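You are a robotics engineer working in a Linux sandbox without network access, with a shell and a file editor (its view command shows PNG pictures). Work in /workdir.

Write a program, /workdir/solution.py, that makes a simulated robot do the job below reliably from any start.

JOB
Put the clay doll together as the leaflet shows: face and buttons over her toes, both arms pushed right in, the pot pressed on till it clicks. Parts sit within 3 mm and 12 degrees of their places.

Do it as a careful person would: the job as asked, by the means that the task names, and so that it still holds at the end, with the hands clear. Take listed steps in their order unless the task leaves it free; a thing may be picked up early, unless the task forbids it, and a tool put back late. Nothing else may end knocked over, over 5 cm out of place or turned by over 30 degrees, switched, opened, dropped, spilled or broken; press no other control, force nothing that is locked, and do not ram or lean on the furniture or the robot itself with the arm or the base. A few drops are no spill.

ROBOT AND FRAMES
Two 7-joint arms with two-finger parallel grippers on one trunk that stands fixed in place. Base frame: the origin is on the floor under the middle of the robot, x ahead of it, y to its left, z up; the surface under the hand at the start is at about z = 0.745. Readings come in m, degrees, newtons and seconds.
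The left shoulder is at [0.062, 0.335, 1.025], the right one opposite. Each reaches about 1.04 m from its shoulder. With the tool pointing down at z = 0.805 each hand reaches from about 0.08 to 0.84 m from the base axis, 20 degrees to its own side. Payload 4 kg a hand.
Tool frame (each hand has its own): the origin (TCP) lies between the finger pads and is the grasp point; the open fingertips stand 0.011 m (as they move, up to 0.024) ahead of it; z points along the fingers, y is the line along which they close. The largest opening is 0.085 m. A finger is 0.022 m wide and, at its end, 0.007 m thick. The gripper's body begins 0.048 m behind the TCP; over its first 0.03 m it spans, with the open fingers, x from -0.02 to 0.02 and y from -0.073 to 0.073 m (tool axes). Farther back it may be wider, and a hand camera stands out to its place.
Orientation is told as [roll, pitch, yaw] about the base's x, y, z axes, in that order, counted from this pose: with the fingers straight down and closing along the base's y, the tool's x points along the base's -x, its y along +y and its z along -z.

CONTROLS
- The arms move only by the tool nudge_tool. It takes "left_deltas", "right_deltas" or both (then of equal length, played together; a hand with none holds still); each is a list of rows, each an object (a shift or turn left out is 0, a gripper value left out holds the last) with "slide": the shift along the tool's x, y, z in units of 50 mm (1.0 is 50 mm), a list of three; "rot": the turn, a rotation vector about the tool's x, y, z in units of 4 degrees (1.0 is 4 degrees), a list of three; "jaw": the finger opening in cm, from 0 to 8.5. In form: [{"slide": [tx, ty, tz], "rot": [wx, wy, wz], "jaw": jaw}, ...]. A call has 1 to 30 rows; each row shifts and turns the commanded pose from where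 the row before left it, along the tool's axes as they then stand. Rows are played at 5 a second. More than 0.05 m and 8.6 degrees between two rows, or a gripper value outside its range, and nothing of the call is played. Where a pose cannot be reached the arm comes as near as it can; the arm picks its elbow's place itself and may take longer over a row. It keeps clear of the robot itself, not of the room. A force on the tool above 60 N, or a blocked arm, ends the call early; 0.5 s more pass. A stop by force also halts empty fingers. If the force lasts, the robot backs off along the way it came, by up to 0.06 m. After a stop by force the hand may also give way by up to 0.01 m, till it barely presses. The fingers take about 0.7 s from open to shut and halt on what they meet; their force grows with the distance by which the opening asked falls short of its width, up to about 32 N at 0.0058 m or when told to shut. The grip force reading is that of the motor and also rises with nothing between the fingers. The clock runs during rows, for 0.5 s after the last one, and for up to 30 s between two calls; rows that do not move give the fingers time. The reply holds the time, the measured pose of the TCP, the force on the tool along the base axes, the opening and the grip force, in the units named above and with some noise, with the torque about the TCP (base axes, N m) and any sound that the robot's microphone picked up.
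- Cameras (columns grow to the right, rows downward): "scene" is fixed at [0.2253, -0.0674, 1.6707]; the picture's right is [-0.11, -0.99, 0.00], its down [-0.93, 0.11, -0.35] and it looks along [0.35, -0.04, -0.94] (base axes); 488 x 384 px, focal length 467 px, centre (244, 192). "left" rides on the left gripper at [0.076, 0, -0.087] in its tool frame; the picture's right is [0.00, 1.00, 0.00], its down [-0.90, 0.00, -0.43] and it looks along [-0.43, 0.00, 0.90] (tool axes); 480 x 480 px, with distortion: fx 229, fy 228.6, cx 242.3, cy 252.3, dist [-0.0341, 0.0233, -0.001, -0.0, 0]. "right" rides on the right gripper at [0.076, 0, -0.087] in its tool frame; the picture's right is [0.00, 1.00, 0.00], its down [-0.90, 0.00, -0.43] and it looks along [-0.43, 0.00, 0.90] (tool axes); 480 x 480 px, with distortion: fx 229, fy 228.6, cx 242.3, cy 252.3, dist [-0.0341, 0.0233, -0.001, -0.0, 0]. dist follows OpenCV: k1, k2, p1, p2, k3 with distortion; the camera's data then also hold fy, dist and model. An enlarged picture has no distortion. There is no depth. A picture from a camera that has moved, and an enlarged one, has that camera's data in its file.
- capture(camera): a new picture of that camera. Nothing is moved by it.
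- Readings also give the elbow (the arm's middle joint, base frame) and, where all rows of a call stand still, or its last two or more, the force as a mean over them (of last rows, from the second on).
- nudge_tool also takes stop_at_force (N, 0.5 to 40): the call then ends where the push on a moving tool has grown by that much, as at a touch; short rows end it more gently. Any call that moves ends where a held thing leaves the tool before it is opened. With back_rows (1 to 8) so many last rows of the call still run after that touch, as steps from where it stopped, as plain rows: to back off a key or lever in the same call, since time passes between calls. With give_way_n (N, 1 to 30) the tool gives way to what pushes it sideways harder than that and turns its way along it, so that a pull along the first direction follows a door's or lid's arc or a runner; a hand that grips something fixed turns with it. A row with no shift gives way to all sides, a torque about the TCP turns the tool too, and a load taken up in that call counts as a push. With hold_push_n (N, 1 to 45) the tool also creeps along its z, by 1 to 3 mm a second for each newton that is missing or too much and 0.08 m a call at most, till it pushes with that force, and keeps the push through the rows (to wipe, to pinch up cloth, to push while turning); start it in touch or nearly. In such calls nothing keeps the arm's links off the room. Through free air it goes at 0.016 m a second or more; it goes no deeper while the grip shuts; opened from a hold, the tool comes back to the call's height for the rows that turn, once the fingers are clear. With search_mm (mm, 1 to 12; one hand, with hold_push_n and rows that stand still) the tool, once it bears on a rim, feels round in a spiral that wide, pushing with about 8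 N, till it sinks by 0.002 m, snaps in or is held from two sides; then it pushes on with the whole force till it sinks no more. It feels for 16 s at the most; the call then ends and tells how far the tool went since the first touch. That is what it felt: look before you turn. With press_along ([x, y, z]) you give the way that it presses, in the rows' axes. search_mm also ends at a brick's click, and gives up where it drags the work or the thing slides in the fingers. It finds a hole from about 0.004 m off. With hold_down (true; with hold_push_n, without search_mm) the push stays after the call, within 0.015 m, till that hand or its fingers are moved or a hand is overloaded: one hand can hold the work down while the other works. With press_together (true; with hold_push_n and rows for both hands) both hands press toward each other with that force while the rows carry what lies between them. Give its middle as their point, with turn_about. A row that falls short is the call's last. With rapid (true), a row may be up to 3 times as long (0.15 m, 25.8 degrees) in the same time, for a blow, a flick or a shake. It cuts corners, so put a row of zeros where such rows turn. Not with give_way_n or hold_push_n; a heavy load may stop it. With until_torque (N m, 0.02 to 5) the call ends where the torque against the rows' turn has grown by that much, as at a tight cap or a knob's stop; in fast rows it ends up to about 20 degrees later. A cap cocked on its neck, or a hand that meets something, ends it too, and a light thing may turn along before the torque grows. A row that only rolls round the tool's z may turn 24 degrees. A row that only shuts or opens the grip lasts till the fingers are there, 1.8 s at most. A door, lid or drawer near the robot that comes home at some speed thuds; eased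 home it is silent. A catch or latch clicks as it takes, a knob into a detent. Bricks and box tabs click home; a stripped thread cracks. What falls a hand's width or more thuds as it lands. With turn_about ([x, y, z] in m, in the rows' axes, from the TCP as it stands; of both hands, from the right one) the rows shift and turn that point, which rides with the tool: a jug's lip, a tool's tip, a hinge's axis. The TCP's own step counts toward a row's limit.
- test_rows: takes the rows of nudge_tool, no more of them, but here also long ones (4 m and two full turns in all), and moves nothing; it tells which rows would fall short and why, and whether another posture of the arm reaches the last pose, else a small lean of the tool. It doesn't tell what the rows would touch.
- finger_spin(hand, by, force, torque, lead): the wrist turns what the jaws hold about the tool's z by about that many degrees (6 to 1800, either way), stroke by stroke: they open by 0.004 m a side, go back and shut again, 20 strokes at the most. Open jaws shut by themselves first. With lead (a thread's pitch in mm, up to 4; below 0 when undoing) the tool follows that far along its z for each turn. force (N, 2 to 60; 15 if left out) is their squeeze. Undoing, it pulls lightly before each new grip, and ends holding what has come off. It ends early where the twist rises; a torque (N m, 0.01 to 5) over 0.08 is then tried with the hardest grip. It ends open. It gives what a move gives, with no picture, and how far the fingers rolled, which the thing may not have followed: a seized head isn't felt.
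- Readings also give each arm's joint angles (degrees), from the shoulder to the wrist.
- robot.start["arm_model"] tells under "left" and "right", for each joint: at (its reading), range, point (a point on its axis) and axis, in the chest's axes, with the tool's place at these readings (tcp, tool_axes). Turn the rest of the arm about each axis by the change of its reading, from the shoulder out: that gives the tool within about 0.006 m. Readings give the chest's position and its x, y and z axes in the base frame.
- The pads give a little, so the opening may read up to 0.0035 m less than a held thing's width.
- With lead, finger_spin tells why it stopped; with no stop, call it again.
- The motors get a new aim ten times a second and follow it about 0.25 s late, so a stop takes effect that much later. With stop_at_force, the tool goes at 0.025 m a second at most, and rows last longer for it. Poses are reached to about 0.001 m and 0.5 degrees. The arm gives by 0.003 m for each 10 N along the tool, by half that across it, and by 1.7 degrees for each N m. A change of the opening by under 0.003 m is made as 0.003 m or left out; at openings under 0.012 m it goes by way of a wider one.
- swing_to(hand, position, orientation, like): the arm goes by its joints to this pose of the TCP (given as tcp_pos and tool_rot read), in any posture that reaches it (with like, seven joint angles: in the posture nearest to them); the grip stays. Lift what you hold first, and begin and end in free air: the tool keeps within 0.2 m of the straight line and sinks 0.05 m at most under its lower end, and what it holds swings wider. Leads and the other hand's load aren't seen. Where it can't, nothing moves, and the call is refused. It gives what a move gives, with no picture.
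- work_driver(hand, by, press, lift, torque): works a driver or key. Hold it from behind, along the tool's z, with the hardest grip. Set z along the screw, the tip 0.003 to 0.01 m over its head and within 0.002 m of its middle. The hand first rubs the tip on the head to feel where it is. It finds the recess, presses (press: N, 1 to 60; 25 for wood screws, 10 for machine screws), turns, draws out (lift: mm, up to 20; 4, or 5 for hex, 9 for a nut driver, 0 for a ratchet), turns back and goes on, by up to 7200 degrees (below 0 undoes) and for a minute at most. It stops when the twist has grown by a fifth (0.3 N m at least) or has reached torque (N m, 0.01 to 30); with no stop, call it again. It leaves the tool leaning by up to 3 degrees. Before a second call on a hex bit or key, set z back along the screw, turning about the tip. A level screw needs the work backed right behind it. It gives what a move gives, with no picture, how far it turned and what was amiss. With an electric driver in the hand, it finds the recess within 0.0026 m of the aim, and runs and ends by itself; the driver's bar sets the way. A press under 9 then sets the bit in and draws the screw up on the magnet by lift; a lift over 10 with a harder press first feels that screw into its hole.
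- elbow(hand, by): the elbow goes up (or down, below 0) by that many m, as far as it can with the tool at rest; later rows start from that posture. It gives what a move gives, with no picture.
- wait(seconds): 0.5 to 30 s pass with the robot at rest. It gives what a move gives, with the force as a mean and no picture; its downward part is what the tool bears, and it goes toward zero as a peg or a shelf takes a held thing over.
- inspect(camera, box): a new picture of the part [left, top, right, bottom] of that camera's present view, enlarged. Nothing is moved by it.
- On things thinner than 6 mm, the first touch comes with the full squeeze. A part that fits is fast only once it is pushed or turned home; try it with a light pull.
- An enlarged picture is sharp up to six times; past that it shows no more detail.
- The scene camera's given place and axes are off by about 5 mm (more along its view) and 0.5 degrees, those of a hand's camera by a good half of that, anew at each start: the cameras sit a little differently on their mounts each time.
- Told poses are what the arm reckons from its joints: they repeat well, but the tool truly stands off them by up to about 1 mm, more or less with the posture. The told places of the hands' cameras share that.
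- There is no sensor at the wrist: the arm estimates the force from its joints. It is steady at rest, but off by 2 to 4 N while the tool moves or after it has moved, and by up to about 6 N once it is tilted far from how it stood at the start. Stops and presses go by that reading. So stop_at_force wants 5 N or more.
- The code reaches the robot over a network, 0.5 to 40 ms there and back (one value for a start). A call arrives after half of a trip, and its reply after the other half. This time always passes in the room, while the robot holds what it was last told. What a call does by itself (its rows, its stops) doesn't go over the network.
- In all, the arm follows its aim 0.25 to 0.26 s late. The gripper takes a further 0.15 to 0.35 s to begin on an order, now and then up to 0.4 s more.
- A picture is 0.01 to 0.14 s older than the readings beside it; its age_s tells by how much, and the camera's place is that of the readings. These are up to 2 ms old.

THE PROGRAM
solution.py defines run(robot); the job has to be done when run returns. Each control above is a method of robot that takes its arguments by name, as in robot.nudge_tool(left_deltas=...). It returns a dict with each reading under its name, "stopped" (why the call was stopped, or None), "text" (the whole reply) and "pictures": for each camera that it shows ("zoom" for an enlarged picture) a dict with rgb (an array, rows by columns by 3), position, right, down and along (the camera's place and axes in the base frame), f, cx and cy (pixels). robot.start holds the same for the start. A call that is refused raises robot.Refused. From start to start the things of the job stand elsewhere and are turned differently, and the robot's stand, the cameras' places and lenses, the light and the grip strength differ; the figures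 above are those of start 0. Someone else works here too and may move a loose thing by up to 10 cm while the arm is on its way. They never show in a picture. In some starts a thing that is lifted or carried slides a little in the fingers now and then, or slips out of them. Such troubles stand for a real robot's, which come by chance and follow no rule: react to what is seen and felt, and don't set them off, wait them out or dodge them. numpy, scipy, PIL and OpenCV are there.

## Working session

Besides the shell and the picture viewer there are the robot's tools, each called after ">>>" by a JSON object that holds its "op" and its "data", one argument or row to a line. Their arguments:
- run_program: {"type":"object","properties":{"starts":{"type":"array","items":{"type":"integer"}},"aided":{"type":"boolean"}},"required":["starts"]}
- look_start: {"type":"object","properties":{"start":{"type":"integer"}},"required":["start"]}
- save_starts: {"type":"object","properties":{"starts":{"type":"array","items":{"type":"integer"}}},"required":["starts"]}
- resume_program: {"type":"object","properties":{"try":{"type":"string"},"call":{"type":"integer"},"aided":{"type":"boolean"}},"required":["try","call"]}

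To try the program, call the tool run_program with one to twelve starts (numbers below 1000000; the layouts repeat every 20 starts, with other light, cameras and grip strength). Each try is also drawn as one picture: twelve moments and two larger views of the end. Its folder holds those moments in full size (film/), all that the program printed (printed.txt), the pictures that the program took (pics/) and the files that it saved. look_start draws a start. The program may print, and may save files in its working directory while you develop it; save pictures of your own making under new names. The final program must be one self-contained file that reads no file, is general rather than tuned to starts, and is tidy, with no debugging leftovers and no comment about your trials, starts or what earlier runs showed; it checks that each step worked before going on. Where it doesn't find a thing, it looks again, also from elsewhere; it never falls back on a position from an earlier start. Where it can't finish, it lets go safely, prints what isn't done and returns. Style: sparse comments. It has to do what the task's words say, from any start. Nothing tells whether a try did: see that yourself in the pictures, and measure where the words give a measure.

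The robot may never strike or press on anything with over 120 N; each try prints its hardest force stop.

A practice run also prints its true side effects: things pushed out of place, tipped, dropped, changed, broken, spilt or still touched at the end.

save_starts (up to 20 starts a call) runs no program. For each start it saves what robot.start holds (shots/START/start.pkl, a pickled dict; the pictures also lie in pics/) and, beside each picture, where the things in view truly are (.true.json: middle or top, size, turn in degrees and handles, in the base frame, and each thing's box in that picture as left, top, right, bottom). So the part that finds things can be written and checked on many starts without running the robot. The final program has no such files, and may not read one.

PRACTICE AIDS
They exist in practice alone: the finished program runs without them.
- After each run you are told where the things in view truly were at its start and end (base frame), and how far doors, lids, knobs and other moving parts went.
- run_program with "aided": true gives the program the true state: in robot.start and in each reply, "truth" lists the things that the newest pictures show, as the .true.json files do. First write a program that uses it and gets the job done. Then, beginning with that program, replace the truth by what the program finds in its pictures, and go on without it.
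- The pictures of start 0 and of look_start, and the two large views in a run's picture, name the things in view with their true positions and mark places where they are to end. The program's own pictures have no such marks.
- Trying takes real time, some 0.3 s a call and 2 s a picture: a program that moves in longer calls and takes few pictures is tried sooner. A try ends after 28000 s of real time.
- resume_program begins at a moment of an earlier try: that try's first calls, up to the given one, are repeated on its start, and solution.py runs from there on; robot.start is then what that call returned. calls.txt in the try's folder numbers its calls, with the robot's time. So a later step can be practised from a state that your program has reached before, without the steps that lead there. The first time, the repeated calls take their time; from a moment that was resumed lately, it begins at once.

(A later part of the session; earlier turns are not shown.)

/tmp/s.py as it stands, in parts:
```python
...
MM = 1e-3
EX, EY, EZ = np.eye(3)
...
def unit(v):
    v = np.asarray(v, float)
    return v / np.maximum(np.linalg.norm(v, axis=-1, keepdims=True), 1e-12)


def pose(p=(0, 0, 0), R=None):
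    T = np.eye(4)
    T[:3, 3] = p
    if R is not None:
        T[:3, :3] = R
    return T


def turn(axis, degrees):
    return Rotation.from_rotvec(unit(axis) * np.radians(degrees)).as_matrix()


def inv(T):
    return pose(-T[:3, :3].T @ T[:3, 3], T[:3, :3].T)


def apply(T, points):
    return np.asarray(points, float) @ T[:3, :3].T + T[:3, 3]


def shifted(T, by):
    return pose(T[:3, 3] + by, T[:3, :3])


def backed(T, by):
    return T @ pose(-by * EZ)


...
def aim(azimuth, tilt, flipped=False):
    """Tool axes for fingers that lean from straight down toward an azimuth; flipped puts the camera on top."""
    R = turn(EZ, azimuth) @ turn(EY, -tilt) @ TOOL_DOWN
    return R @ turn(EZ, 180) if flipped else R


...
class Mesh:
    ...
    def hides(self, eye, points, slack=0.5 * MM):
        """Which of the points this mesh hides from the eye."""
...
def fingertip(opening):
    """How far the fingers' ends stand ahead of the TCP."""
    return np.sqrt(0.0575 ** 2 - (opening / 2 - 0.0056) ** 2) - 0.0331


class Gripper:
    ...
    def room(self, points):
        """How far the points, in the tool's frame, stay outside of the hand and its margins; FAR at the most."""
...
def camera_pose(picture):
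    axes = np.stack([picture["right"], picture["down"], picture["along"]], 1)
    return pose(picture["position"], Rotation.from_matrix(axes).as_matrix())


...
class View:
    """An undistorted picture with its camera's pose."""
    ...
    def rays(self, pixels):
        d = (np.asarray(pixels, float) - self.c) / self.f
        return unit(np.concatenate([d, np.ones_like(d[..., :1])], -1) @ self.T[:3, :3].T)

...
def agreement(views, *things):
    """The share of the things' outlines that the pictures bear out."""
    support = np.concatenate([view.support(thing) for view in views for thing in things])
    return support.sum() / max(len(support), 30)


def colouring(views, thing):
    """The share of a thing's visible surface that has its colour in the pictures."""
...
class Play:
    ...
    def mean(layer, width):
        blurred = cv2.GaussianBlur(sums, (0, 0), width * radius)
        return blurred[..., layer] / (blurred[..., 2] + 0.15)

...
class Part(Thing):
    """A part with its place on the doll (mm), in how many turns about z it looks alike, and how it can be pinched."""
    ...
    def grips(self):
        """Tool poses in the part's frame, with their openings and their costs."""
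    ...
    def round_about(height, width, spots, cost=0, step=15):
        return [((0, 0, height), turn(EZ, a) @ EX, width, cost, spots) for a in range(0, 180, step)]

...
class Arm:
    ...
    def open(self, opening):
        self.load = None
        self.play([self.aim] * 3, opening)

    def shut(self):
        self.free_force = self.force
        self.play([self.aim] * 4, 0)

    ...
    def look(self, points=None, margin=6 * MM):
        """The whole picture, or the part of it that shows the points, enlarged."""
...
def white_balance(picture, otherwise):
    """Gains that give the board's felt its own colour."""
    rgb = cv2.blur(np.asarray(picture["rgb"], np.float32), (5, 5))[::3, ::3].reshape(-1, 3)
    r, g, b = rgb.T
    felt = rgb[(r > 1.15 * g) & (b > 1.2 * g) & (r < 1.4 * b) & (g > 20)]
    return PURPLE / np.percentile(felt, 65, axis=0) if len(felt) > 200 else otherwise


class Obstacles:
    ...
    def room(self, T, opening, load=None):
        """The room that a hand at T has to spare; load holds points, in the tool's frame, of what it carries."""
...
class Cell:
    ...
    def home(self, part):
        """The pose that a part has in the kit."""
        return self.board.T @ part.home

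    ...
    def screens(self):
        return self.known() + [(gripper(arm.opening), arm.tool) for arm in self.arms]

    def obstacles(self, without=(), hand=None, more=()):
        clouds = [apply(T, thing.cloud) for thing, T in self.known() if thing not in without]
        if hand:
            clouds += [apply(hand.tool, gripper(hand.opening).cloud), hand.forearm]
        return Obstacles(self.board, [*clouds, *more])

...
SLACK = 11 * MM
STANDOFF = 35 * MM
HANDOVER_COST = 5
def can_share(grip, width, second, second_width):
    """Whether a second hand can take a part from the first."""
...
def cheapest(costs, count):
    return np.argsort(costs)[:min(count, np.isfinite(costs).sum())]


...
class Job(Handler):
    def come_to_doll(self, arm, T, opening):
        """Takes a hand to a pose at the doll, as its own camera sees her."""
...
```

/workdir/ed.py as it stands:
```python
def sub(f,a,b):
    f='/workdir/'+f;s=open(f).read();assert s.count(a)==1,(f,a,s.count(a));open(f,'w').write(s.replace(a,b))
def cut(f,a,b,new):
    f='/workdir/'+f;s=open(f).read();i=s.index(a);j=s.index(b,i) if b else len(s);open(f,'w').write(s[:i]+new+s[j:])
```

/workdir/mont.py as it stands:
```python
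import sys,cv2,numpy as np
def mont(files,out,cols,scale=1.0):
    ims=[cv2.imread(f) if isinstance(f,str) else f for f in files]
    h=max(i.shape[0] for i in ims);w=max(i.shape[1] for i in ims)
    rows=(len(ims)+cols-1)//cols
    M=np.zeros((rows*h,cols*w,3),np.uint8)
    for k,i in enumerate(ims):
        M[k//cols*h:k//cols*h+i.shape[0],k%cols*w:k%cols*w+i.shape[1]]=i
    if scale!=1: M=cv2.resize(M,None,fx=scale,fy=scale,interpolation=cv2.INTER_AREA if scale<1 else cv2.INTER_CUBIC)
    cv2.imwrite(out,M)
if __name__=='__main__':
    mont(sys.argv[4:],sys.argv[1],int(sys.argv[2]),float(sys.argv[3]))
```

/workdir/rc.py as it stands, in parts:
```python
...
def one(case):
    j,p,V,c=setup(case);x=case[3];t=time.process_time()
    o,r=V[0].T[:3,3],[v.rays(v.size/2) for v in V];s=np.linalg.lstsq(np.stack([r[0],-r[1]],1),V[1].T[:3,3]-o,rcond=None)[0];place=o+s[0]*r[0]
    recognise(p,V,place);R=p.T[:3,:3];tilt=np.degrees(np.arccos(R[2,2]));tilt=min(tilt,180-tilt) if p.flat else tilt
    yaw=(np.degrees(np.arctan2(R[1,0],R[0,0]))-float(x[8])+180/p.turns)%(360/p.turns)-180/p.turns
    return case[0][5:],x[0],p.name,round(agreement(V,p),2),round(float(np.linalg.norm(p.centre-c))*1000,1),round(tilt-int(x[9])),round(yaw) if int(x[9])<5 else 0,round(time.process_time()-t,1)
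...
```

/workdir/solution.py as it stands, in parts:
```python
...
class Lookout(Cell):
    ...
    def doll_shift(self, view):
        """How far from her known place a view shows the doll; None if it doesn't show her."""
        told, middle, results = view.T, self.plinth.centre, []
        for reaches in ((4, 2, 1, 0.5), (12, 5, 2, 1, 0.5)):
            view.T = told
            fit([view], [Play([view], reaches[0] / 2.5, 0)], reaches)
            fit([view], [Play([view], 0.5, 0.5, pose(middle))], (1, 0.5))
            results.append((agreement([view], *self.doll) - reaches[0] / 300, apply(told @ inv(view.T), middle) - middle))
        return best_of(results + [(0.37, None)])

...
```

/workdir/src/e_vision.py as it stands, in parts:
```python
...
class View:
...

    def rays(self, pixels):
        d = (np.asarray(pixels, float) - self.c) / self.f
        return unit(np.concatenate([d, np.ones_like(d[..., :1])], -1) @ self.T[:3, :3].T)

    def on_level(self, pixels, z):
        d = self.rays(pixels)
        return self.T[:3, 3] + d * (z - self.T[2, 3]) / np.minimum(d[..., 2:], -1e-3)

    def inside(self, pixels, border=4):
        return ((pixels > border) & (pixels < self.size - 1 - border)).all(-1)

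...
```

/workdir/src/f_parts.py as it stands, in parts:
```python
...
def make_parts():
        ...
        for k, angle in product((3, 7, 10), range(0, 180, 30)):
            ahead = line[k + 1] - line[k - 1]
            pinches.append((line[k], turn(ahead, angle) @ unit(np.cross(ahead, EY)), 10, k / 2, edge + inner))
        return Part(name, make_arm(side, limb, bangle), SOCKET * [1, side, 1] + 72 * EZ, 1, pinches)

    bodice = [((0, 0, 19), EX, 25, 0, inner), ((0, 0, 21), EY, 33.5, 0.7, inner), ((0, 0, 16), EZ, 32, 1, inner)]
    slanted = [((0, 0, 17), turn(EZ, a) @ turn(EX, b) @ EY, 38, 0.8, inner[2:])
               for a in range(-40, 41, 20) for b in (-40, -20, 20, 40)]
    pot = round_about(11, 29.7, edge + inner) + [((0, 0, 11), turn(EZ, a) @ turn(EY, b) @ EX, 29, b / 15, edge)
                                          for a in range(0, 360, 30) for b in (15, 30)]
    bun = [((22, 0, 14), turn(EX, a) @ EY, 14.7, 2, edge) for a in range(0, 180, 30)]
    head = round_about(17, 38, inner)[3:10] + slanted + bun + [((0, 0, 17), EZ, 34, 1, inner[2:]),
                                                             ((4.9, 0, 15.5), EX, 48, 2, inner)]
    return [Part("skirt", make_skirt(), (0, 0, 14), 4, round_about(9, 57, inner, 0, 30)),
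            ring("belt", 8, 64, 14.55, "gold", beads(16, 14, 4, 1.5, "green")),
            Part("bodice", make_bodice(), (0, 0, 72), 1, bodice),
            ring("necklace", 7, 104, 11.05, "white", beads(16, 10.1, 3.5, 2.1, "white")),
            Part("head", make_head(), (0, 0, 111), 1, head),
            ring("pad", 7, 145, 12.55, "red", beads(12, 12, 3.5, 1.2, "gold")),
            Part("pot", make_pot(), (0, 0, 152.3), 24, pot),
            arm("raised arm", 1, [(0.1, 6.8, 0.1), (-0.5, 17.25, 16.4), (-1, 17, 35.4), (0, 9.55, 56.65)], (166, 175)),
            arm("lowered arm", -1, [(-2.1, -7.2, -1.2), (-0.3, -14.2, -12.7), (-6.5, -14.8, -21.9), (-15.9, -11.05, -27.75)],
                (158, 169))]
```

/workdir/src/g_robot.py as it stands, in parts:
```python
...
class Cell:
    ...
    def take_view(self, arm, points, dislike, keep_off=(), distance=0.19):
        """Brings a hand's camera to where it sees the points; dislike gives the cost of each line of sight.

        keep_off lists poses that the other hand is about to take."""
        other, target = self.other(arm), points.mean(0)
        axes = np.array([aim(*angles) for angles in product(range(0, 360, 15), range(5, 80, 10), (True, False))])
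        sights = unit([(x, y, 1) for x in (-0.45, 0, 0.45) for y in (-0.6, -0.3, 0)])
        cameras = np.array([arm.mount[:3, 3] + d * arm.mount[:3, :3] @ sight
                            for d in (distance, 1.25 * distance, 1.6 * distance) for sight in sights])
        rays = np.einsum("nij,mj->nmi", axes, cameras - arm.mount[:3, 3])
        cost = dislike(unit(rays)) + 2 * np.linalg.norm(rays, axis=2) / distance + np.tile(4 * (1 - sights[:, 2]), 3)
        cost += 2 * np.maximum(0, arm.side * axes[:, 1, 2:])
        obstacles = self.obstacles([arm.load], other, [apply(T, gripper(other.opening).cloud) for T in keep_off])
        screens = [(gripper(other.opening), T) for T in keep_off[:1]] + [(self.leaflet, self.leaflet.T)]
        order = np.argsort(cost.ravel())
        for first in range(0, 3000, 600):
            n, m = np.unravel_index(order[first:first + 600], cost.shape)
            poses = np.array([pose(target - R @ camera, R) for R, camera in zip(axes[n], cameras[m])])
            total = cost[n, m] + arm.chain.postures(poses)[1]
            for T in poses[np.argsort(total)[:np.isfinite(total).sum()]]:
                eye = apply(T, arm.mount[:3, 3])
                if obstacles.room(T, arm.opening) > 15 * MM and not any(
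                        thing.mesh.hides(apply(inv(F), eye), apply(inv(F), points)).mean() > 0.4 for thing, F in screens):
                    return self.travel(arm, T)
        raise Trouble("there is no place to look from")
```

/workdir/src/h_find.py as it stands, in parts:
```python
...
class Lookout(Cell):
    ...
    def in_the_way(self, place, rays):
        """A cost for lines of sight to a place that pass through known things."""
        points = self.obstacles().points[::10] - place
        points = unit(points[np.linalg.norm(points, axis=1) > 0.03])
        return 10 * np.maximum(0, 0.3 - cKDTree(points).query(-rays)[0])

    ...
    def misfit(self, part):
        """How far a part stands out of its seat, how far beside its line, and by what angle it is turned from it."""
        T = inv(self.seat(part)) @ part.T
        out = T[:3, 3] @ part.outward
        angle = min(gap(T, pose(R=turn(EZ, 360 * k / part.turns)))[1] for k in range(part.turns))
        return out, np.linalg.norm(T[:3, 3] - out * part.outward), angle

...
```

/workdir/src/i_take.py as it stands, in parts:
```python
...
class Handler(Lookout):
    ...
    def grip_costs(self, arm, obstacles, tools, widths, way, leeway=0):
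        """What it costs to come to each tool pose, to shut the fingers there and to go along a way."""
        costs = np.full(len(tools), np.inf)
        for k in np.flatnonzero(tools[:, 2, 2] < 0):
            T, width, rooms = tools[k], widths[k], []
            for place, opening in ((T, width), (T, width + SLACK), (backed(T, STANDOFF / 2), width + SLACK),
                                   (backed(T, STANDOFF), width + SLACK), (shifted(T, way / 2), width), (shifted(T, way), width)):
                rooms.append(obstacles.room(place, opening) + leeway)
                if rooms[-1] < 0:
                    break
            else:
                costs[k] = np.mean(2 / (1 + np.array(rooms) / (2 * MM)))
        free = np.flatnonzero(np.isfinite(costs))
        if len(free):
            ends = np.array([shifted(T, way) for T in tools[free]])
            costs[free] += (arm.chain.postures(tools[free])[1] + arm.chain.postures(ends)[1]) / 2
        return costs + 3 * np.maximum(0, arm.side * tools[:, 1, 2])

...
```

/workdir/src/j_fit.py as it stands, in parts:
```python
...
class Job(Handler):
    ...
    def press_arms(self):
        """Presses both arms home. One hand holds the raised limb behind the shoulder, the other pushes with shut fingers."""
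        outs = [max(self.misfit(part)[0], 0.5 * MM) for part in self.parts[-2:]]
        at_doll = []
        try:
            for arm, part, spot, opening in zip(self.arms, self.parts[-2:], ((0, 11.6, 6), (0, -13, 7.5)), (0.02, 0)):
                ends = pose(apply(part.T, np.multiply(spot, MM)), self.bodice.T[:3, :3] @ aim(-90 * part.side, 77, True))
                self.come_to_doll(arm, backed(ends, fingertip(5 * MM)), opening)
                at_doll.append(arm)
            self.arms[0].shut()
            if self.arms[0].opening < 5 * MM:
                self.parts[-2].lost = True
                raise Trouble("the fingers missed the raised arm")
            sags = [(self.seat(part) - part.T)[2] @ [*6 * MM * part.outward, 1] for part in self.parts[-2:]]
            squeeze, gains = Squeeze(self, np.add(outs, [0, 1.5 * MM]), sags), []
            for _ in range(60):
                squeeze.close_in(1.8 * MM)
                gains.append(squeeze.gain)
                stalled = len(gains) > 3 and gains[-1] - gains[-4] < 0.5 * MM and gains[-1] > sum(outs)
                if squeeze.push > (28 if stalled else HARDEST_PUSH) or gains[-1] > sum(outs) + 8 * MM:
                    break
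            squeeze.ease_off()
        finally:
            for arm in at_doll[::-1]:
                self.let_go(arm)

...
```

```bash
cd /workdir && sed -i 's/(0.37, None)/(0.39, None)/' src/h_find.py; cat build.sh; cat src/a_head.py src/b_kin.py; grep -n '#\|"""' src/c_mesh.py src/d_shapes.py
```

```text
#!/bin/bash
# build.sh [extra files]: solution.py = src/*.py + extras (none = final)
cd /workdir; cat src/*.py "$@" > solution.py; python3 -m py_compile solution.py; wc -l solution.py
"""Assembles the clay doll: skirt, belt, bodice, necklace, head, pad, pot, then both arms."""
from contextlib import suppress
from copy import copy
from functools import cached_property, lru_cache
from itertools import product, takewhile

import cv2
import numpy as np
from scipy.interpolate import CubicSpline
from scipy.spatial import cKDTree
from scipy.spatial.transform import Rotation

MM = 1e-3
EX, EY, EZ = np.eye(3)
TOOL_DOWN = np.diag([-1.0, 1.0, -1.0])
HANDS = ("left", "right")
TABLE = 0.745


class Trouble(Exception):
    """A step did not work; it may be tried again."""


# ---------------------------------------------------------------- poses

def unit(v):
    v = np.asarray(v, float)
    return v / np.maximum(np.linalg.norm(v, axis=-1, keepdims=True), 1e-12)


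def pose(p=(0, 0, 0), R=None):
    T = np.eye(4)
    T[:3, 3] = p
    if R is not None:
        T[:3, :3] = R
    return T


def turn(axis, degrees):
    return Rotation.from_rotvec(unit(axis) * np.radians(degrees)).as_matrix()


def inv(T):
    return pose(-T[:3, :3].T @ T[:3, 3], T[:3, :3].T)


def apply(T, points):
    return np.asarray(points, float) @ T[:3, :3].T + T[:3, 3]


def shifted(T, by):
    return pose(T[:3, 3] + by, T[:3, :3])


def backed(T, by):
    return T @ pose(-by * EZ)


def rotvec(R):
    return Rotation.from_matrix(R).as_rotvec()


def twist(x):
    return pose(x[:3], Rotation.from_rotvec(x[3:]).as_matrix())


def gap(A, B):
    """Distance (m) and angle (degrees) between two poses."""
    return np.linalg.norm(A[:3, 3] - B[:3, 3]), np.degrees(np.linalg.norm(rotvec(A[:3, :3].T @ B[:3, :3])))


def between(A, B, step, degrees):
    """Evenly spaced poses on the straight way from A (left out) to B."""
    d, a = gap(A, B)
    n = int(max(1, np.ceil(d / step), np.ceil(a / degrees)))
    w = rotvec(A[:3, :3].T @ B[:3, :3])
    return [pose(A[:3, 3] + (B[:3, 3] - A[:3, 3]) * k / n, A[:3, :3] @ Rotation.from_rotvec(w * k / n).as_matrix())
            for k in range(1, n + 1)]


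def aim(azimuth, tilt, flipped=False):
    """Tool axes for fingers that lean from straight down toward an azimuth; flipped puts the camera on top."""
    R = turn(EZ, azimuth) @ turn(EY, -tilt) @ TOOL_DOWN
    return R @ turn(EZ, 180) if flipped else R


# ---------------------------------------------------------------- kinematics

EASY_POSTURES = np.radians([[-5, 40, -18, 90, 0, 65, roll] for roll in (-100, 10, 110)])


class Chain:
    """One arm's kinematics, for many postures (radians) at a time. Elbow and wrist stay bent, and to one side."""

    def __init__(self, model, chest):
        self.home = np.radians(model["at"])
        self.low, self.high = np.radians(np.array(model["range"]) + [8, -8]).T
        self.low[[3, 5]] = np.radians([30, 12])
        self.points = apply(chest, model["point"])
        self.axes = unit(np.array(model["axis"]) @ chest[:3, :3].T)
        self.tool = chest @ pose(model["tcp"], Rotation.from_matrix(np.array(model["tool_axes"]).T).as_matrix())
        self.skew = np.cross(np.eye(3)[None], self.axes[:, None])
        self.side = np.sign(self.points[0, 1])

    def forward(self, q):
        """Tool axes, tool place, and each joint's place and axis."""
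        d = (np.atleast_2d(q) - self.home)[:, :, None, None]
        steps = np.eye(3) + np.sin(d) * self.skew + (1 - np.cos(d)) * (self.skew @ self.skew)
        R, p = np.tile(np.eye(3), (len(d), 1, 1)), np.zeros((len(d), 3))
        points, axes = [], []
        for j in range(7):
            points.append(R @ self.points[j] + p)
            axes.append(R @ self.axes[j])
            R = R @ steps[:, j]
            p = points[-1] - R @ self.points[j]
        return R @ self.tool[:3, :3], R @ self.tool[:3, 3] + p, np.stack(points, 1), np.stack(axes, 1)

    def solve(self, goals, seeds):
        """For each goal a posture near its seed, and whether that reaches it."""
        q, busy = np.array(seeds, float), np.arange(len(seeds))
        for _ in range(22):
            R, p, points, axes = self.forward(q[busy])
            miss = np.hstack([goals[busy, :3, 3] - p, 0.3 * rotvec(goals[busy, :3, :3] @ R.transpose(0, 2, 1))])
            Jt = np.concatenate([np.cross(axes, p[:, None] - points), 0.3 * axes], 2)
            at_end = (q[busy] <= self.low) | (q[busy] >= self.high)
            eager = Jt * np.where(at_end, 0.01, [1, 1, 1, 1, 3, 3, 3])[..., None]
            dq = (eager @ np.linalg.solve(Jt.transpose(0, 2, 1) @ eager + 2e-4 * np.eye(6), miss[..., None]))[..., 0]
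            dq *= np.minimum(1, 0.5 / (np.abs(dq).max(1, keepdims=True) + 1e-9))
            q[busy] = np.clip(q[busy] + dq, self.low, self.high)
            busy = busy[np.linalg.norm(miss, axis=1) > 5e-4]
            if not len(busy):
                break
        return q, ~np.isin(np.arange(len(q)), busy)

    def strain(self, q):
        """Low for postures with the elbow up, the wrist clear of the trunk and all joints far from their ends."""
        joints = self.forward(q)[2]
        elbow, wrist = joints[:, 3], joints[:, 5]
        margins = np.degrees(np.minimum(q - self.low, self.high - q))
        return ((np.maximum(0, [30, 30, 30, 15, 40, 20, 40] - margins) ** 2).sum(1) / 400
                + 60 * np.maximum(0, self.points[1, 2] + 0.15 - elbow[:, 2]) ** 2
                + 60 * np.maximum(0, 0.2 - self.side * elbow[:, 1]) ** 2
                + 40 * np.maximum(0, -self.side * wrist[:, 1]) ** 2
                + 400 * np.maximum(0, 0.27 - wrist[:, 0]) ** 2)

    def postures(self, goals):
        """The easiest posture for each goal, and its strain; that is infinite where the goal is out of reach."""
        n, m = len(goals), len(EASY_POSTURES)
        q, reached = self.solve(np.repeat(goals, m, 0), np.tile(EASY_POSTURES, (n, 1)))
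        strain = np.where(reached, self.strain(q), np.inf).reshape(n, m)
        return q.reshape(n, m, 7)[np.arange(n), strain.argmin(1)], strain.min(1)

    def sweep(self, first, last):
        """The tool's poses while the joints go evenly from one posture to another."""
        R, p, _, _ = self.forward(np.linspace(first, last, int(np.abs(last - first).sum() / 0.04) + 2))
        poses = [pose(p[0], R[0])]
        for T in map(pose, p, R):
            distance, angle = gap(poses[-1], T)
            if distance > 0.02 or angle > 5:
                poses.append(T)
        return poses[1:]
src/c_mesh.py:2:# ---------------------------------------------------------------- shapes
src/c_mesh.py:4:# Each colour: two ends in the plane of (red - green, green - blue) / mean, a width, and a range of brightness.
src/c_mesh.py:23:    """Coloured quads, built from grids of points in mm."""
src/c_mesh.py:51:        """Points spread over the surface, and the quads they lie on."""
src/c_mesh.py:64:        """Surface points about the centre, their colours, directions to look from, and the area each shows to each."""
src/c_mesh.py:74:        """Which of the points this mesh hides from the eye."""
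src/c_mesh.py:91:    """Unit vectors spread evenly over all sides."""
src/c_mesh.py:97:    """Rings of (radius, height) about z; a radius below 0 is the half width of a square ring."""
src/d_shapes.py:2:# Sizes are in mm. A part's origin is the middle of its underside (an arm's: the root of its peg); she faces -x.
src/d_shapes.py:85:    """Origin: the middle of its foot."""
src/d_shapes.py:90:    """Origin: the middle of the pad's end; y points out of the grip."""
src/d_shapes.py:99:    """How far the fingers' ends stand ahead of the TCP."""
src/d_shapes.py:104:    """The hand at one opening, as prisms with rounded corners in the tool's frame; it is alike on both sides."""
src/d_shapes.py:134:        """How far the points, in the tool's frame, stay outside of the hand and its margins; FAR at the most."""
src/d_shapes.py:144:    """The signed distance from a corner region, given those from its two sides."""
```

```bash
cd /workdir && cat src/*.py > /tmp/s.py && python3 - <<'E'
import ast,re,collections
s=open('/tmp/s.py').read();t=ast.parse(s)
words=collections.Counter(re.findall(r'[A-Za-z_]\w*',s))
for n in ast.walk(t):
    if isinstance(n,(ast.FunctionDef,ast.ClassDef)) and words[n.name]<2: print('unused',n.name)
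    if isinstance(n,(ast.Import,ast.ImportFrom)):
        for a in n.names:
            if words[a.asname or a.name]<2: print('unused import',a.name)
    if isinstance(n,ast.FunctionDef):
        st={x.id for x in ast.walk(n) if isinstance(x,ast.Name) and isinstance(x.ctx,ast.Store)}|{a.arg for a in n.args.args};ld={x.id for x in ast.walk(n) if isinstance(x,ast.Name) and isinstance(x.ctx,ast.Load)}
        for x in st-ld-{'_','self'}: print('unused local',n.name,x)
for n in t.body:
    if isinstance(n,ast.Assign):
        for x in ast.walk(n.targets[0]):
            if isinstance(x,ast.Name) and words[x.id]<2: print('unused const',x.id)
print([ (k+1,len(l)) for k,l in enumerate(s.split('\n')) if len(l)>125])
E
```

```text
unused run
unused on_level
unused local distrust risks
unused local routes end
[(287, 126), (1226, 126), (1346, 127), (1424, 128), (1434, 129), (1513, 129), (1680, 128), (1747, 126)]
```

```bash
cd /workdir && python3 - <<'E'
from ed import *
cut('src/e_vision.py',"    def on_level(","    def inside(","")
E
grep -n '\.rays(' src/*.py; awk 'length>120{print FILENAME":"FNR": "$0}' src/*.py | sed 's/^src.//'; ls runs/003_start2/pics | head -50 | tr '\n' ' '
```

```text
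c_mesh.py:48:         self.sharp = (a == b) | ((self.normals[a] * self.normals[b]).sum(1) < 0.6) | (self.colours[a] != self.colours[b])
c_mesh.py:126:     return line[:, None] + np.array(radii)[:, None, None] * (u[:, None] * np.cos(a) + np.cross(ahead, u)[:, None] * np.sin(a))
d_shapes.py:122:         self.axes, self.radii, self.margins = np.array(axes), radii, np.repeat([0.3, 1, 3, 5], [1, 1, 2, len(body)]) * MM
d_shapes.py:128:             ends = np.array([0 * ring - half * along, ring - half * along, ring + half * along, 0 * ring + half * along])
e_vision.py:237:     """Refits a thing that may have moved a little: ever wider, then from guesses about the best. False if it is gone."""
e_vision.py:314:     return np.stack(np.meshgrid(np.arange(0.12, 1, spacing), np.arange(-0.7, 0.7, spacing), [0], indexing="ij"), -1)[:, :, 0]
f_parts.py:99:             arm("lowered arm", -1, [(-2.1, -7.2, -1.2), (-0.3, -14.2, -12.7), (-6.5, -14.8, -21.9), (-15.9, -11.05, -27.75)],
g_robot.py:58:         return [{"slide": (D[:3, 3] / 0.05).tolist(), "rot": (np.degrees(rotvec(D[:3, :3])) / 4).tolist()} for D in steps]
g_robot.py:295:                         thing.mesh.hides(apply(inv(F), eye), apply(inv(F), points)).mean() > 0.4 for thing, F in screens):
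h_find.py:38:         views = [*(arm.look() for arm in self.arms), View(scene, camera_pose(scene), white_balance(scene, 1), self.screens())]
h_find.py:158:         self.take_view(arm, around, lambda rays: 40 * (rays @ sight - 0.75) ** 2 + self.in_the_way(place, rays), distance=0.22)
h_find.py:236:         self.take_view(arm, self.plinth.points[::50], lambda rays: 10 * (rays[..., 2] + 0.7) ** 2 - rays[..., 0], distance=0.26)
h_find.py:246:             results.append((sum(agreement([view], mark) + colouring([view], mark) for mark in marks) - abs(angle) / 360, feet.T))
i_take.py:33:                                    (backed(T, STANDOFF), width + SLACK), (shifted(T, way / 2), width), (shifted(T, way), width)):
i_take.py:76:         """Hands and grips, first those that lead to the doll at once or by a handover. costs are those of getting them."""
i_take.py:84:                 extra = onward + 2 * (1 + grips[:, :3, 2] @ grips[k, :3, 2]) + 3 * np.abs(grips[:, :3, 1] @ grips[k, :3, 1])
i_take.py:85:                 second = next((j for j in cheapest(extra, 60) if can_share(grips[k], widths[k], grips[j], widths[j])), None)
i_take.py:86:                 choices.append((cost[k] + risks[k] + HANDOVER_COST + (100 if second is None else onward[second]), arm, k))
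i_take.py:180:         axes = [aim(-90 * arm.side + a, tilt, flipped) for a, tilt, flipped in product((-30, 0, 30), (5, 25, 45), (0, 1))]
i_take.py:199:         hands = [(backed(G, back), w + SLACK) for G, w in ((arm.grip, arm.opening), (grip, width)) for back in (0, STANDOFF)]
i_take.py:200:         return next((T for T in poses[cheapest(costs, 100)] if all(obstacles.room(T @ G, w) > 20 * MM for G, w in hands)), None)
j_fit.py:43:             plans.append([shifted(goal, share * wiggle * turn(inward, a) @ EZ) for a in range(0, 360, 72) if wiggle] + [goal])
j_fit.py:191:         """Works an arm's peg into its socket as far as the grip bears: that on the limb less than that on the shoulder."""
j_fit.py:255:         """Presses both arms home. One hand holds the raised limb behind the shoulder, the other pushes with shut fingers."""
j_fit.py:260:                 ends = pose(apply(part.T, np.multiply(spot, MM)), self.bodice.T[:3, :3] @ aim(-90 * part.side, 77, True))
000_left.json 000_left.png 000_right.json 000_right.png 000_scene.json 000_scene.png 004_left.json 004_left.png 005_zoom.json 005_zoom.png 006_zoom.json 006_zoom.png 007_zoom.json 007_zoom.png 008_zoom.json 008_zoom.png 012_left.json 012_left.png 013_scene.json 013_scene.png 014_zoom.json 014_zoom.png 015_zoom.json 015_zoom.png 016_zoom.json 016_zoom.png 017_zoom.json 017_zoom.png 022_left.json 022_left.png 023_zoom.json 023_zoom.png 028_zoom.json 028_zoom.png 029_zoom.json 029_zoom.png 034_right.json 034_right.png 035_zoom.json 035_zoom.png 036_zoom.json 036_zoom.png 037_zoom.json 037_zoom.png 038_zoom.json 038_zoom.png 042_right.json 042_right.png 043_scene.json 043_scene.png 
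```

```bash
cd /workdir && cp -r src /tmp/src_bak && cat > e1.py <<'E'
from ed import *
c,d,v,f,g,h,i,j=('src/'+x+'.py' for x in 'c_mesh d_shapes e_vision f_parts g_robot h_find i_take j_fit'.split())
cut(v,"    def rays(","    def inside(","")
sub(c,"        self.sharp = (a == b) | ((self.normals[a] * self.normals[b]).sum(1) < 0.6) | (self.colours[a] != self.colours[b])",
"        creased = (self.normals[a] * self.normals[b]).sum(1) < 0.6\n        self.sharp = (a == b) | creased | (self.colours[a] != self.colours[b])")
sub(c,"    return line[:, None] + np.array(radii)[:, None, None] * (u[:, None] * np.cos(a) + np.cross(ahead, u)[:, None] * np.sin(a))",
"    circles = u[:, None] * np.cos(a) + np.cross(ahead, u)[:, None] * np.sin(a)\n    return line[:, None] + np.array(radii)[:, None, None] * circles")
sub(d,"        self.axes, self.radii, self.margins = np.array(axes), radii, np.repeat([0.3, 1, 3, 5], [1, 1, 2, len(body)]) * MM",
"        self.axes, self.radii = np.array(axes), radii\n        self.margins = np.repeat([0.3, 1, 3, 5], [1, 1, 2, len(body)]) * MM")
sub(d,"np.array([0 * ring - half * along, ring - half * along, ring + half * along, 0 * ring + half * along])","np.array([size * ring + end * half * along for size, end in ((0, -1), (1, -1), (1, 1), (0, 1))])")
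sub(v,"Refits a thing that may have moved a little: ever wider, then from guesses about the best. False if it is gone.","Refits a thing that may have moved a little: ever wider, then from guesses. False if it is gone.")
sub(v,'''    return np.stack(np.meshgrid(np.arange(0.12, 1, spacing), np.arange(-0.7, 0.7, spacing), [0], indexing="ij"), -1)[:, :, 0]''',
'''    x, y = np.meshgrid(np.arange(0.12, 1, spacing), np.arange(-0.7, 0.7, spacing), indexing="ij")
    return np.stack([x, y, 0 * x], -1)''')
sub(f,'''            arm("raised arm", 1, [(0.1, 6.8, 0.1), (-0.5, 17.25, 16.4), (-1, 17, 35.4), (0, 9.55, 56.65)], (166, 175)),
            arm("lowered arm", -1, [(-2.1, -7.2, -1.2), (-0.3, -14.2, -12.7), (-6.5, -14.8, -21.9), (-15.9, -11.05, -27.75)],
                (158, 169))]''','''            arm("raised arm", 1, raised, (166, 175)),
            arm("lowered arm", -1, lowered, (158, 169))]''')
cut(f,"    pot = round_about(11",'    return [Part("skirt"','''    rim = [((0, 0, 11), turn(EZ, a) @ turn(EY, b) @ EX, 29, b / 15, edge) for a in range(0, 360, 30) for b in (15, 30)]
    pot = round_about(11, 29.7, edge + inner) + rim
    bun = [((22, 0, 14), turn(EX, a) @ EY, 14.7, 2, edge) for a in range(0, 180, 30)]
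    through = [((0, 0, 17), EZ, 34, 1, inner[2:]), ((4.9, 0, 15.5), EX, 48, 2, inner)]
    head = round_about(17, 38, inner)[3:10] + slanted + bun + through
    raised = [(0.1, 6.8, 0.1), (-0.5, 17.25, 16.4), (-1, 17, 35.4), (0, 9.55, 56.65)]
    lowered = [(-2.1, -7.2, -1.2), (-0.3, -14.2, -12.7), (-6.5, -14.8, -21.9), (-15.9, -11.05, -27.75)]
'''.replace("rim = ","askew = ").replace("+ rim","+ askew").replace("edge) for a in range(0, 360, 30) for b","edge)\n             for a in range(0, 360, 30) for b"))
sub(g,'''/ 4).tolist()} for D in steps]''','''/ 4).tolist()}
                for D in steps]''')
sub(g,'''                if obstacles.room(T, arm.opening) > 15 * MM and not any(
                        thing.mesh.hides(apply(inv(F), eye), apply(inv(F), points)).mean() > 0.4 for thing, F in screens):
''','''                hidden = (thing.mesh.hides(apply(inv(F), eye), apply(inv(F), points)).mean() for thing, F in screens)
                if obstacles.room(T, arm.opening) > 15 * MM and max(hidden) <= 0.4:
''')
sub(h,'''        views = [*(arm.look() for arm in self.arms), View(scene, camera_pose(scene), white_balance(scene, 1), self.screens())]
''','''        views = [arm.look() for arm in self.arms]
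        views.append(View(scene, camera_pose(scene), white_balance(scene, 1), self.screens()))
''')
sub(h,"self.in_the_way(place, rays), distance=0.22)","self.in_the_way(place, rays),\n                       distance=0.22)")
sub(h,"- rays[..., 0], distance=0.26)","- rays[..., 0],\n                       distance=0.26)")
sub(h,'''            results.append((sum(agreement([view], mark) + colouring([view], mark) for mark in marks) - abs(angle) / 360, feet.T))''',
'''            score = sum(agreement([view], mark) + colouring([view], mark) for mark in marks)
            results.append((score - abs(angle) / 360, feet.T))''')
sub(i,'''            for place, opening in ((T, width), (T, width + SLACK), (backed(T, STANDOFF / 2), width + SLACK),
                                   (backed(T, STANDOFF), width + SLACK), (shifted(T, way / 2), width), (shifted(T, way), width)):
''','''            coming = [(backed(T, share * STANDOFF), width + SLACK) for share in (0, 0.5, 1)]
            for place, opening in ((T, width), *coming, (shifted(T, way / 2), width), (shifted(T, way), width)):
''')
sub(i,"Hands and grips, first those that lead to the doll at once or by a handover. costs are those of getting them.","Hands and grips, by the given costs of getting them and of going on to the doll or to a handover.")
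sub(i,'''                extra = onward + 2 * (1 + grips[:, :3, 2] @ grips[k, :3, 2]) + 3 * np.abs(grips[:, :3, 1] @ grips[k, :3, 1])
                second = next((j for j in cheapest(extra, 60) if can_share(grips[k], widths[k], grips[j], widths[j])), None)
                choices.append((cost[k] + risks[k] + HANDOVER_COST + (100 if second is None else onward[second]), arm, k))
''','''                crowding = 2 * grips[:, :3, 2] @ grips[k, :3, 2] + 3 * np.abs(grips[:, :3, 1] @ grips[k, :3, 1])
                seconds = (onward[j] for j in cheapest(onward + crowding, 60)
                           if can_share(grips[k], widths[k], grips[j], widths[j]))
                choices.append((cost[k] + risks[k] + HANDOVER_COST + next(seconds, 100), arm, k))
''')
sub(i,"axes = [aim(-90 * arm.side + a, tilt, flipped) for a, tilt, flipped in product((-30, 0, 30), (5, 25, 45), (0, 1))]","axes = [aim(*angles) for angles in product(np.array([-120, -90, -60]) * arm.side, (5, 25, 45), (False, True))]")
sub(i,'''        hands = [(backed(G, back), w + SLACK) for G, w in ((arm.grip, arm.opening), (grip, width)) for back in (0, STANDOFF)]
        return next((T for T in poses[cheapest(costs, 100)] if all(obstacles.room(T @ G, w) > 20 * MM for G, w in hands)), None)
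''','''        for T in poses[cheapest(costs, 100)]:
            if all(obstacles.room(backed(T @ G, back), opening + SLACK) > 20 * MM
                   for G, opening in ((arm.grip, arm.opening), (grip, width)) for back in (0, STANDOFF)):
                return T
''')
sub(j,'''            plans.append([shifted(goal, share * wiggle * turn(inward, a) @ EZ) for a in range(0, 360, 72) if wiggle] + [goal])''',
'''            circle = [shifted(goal, share * wiggle * turn(inward, a) @ EZ) for a in range(0, 360, 72) if wiggle]
            plans.append(circle + [goal])''')
sub(j,"Works an arm's peg into its socket as far as the grip bears: that on the limb less than that on the shoulder.","Works an arm's peg into its socket as far as the grip bears; one on the limb bears less.")
sub(j,"Presses both arms home. One hand holds the raised limb behind the shoulder, the other pushes with shut fingers.","Presses both arms home: one hand holds the raised limb, the other pushes with shut fingers.")
cut(j,'''        outs = [max(self.misfit(part)[0]''','''            self.arms[0].shut()''','''        limbs, at_doll = self.parts[-2:], []
        outs = [max(self.misfit(part)[0], 0.5 * MM) for part in limbs]
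        spots = np.array([(0, 11.6, 6), (0, -13, 7.5)]) * MM
        try:
            for arm, part, spot, opening in zip(self.arms, limbs, spots, (0.02, 0)):
                ends = pose(apply(part.T, spot), self.bodice.T[:3, :3] @ aim(-90 * part.side, 77, True))
                self.come_to_doll(arm, backed(ends, fingertip(5 * MM)), opening)
                at_doll.append(arm)
''')
sub(j,"self.parts[-2].lost = True","limbs[0].lost = True")
sub(j,"1] for part in self.parts[-2:]]","1] for part in limbs]")
sub('rc.py',"[v.rays(v.size/2) for v in V]","[unit(v.T[:3,:3]@[*((v.size/2-v.c)/v.f),1]) for v in V]")
E
python3 e1.py; awk 'length>120{print FILENAME":"FNR": "$0}' src/*.py; ./build.sh dbg.py; ./py mont.py /tmp/a.png 4 0.6 runs/003_start2/pics/{012_left,014_zoom,015_zoom,016_zoom,017_zoom,022_left,023_zoom,042_right}.png
```

```text
2189 solution.py
```

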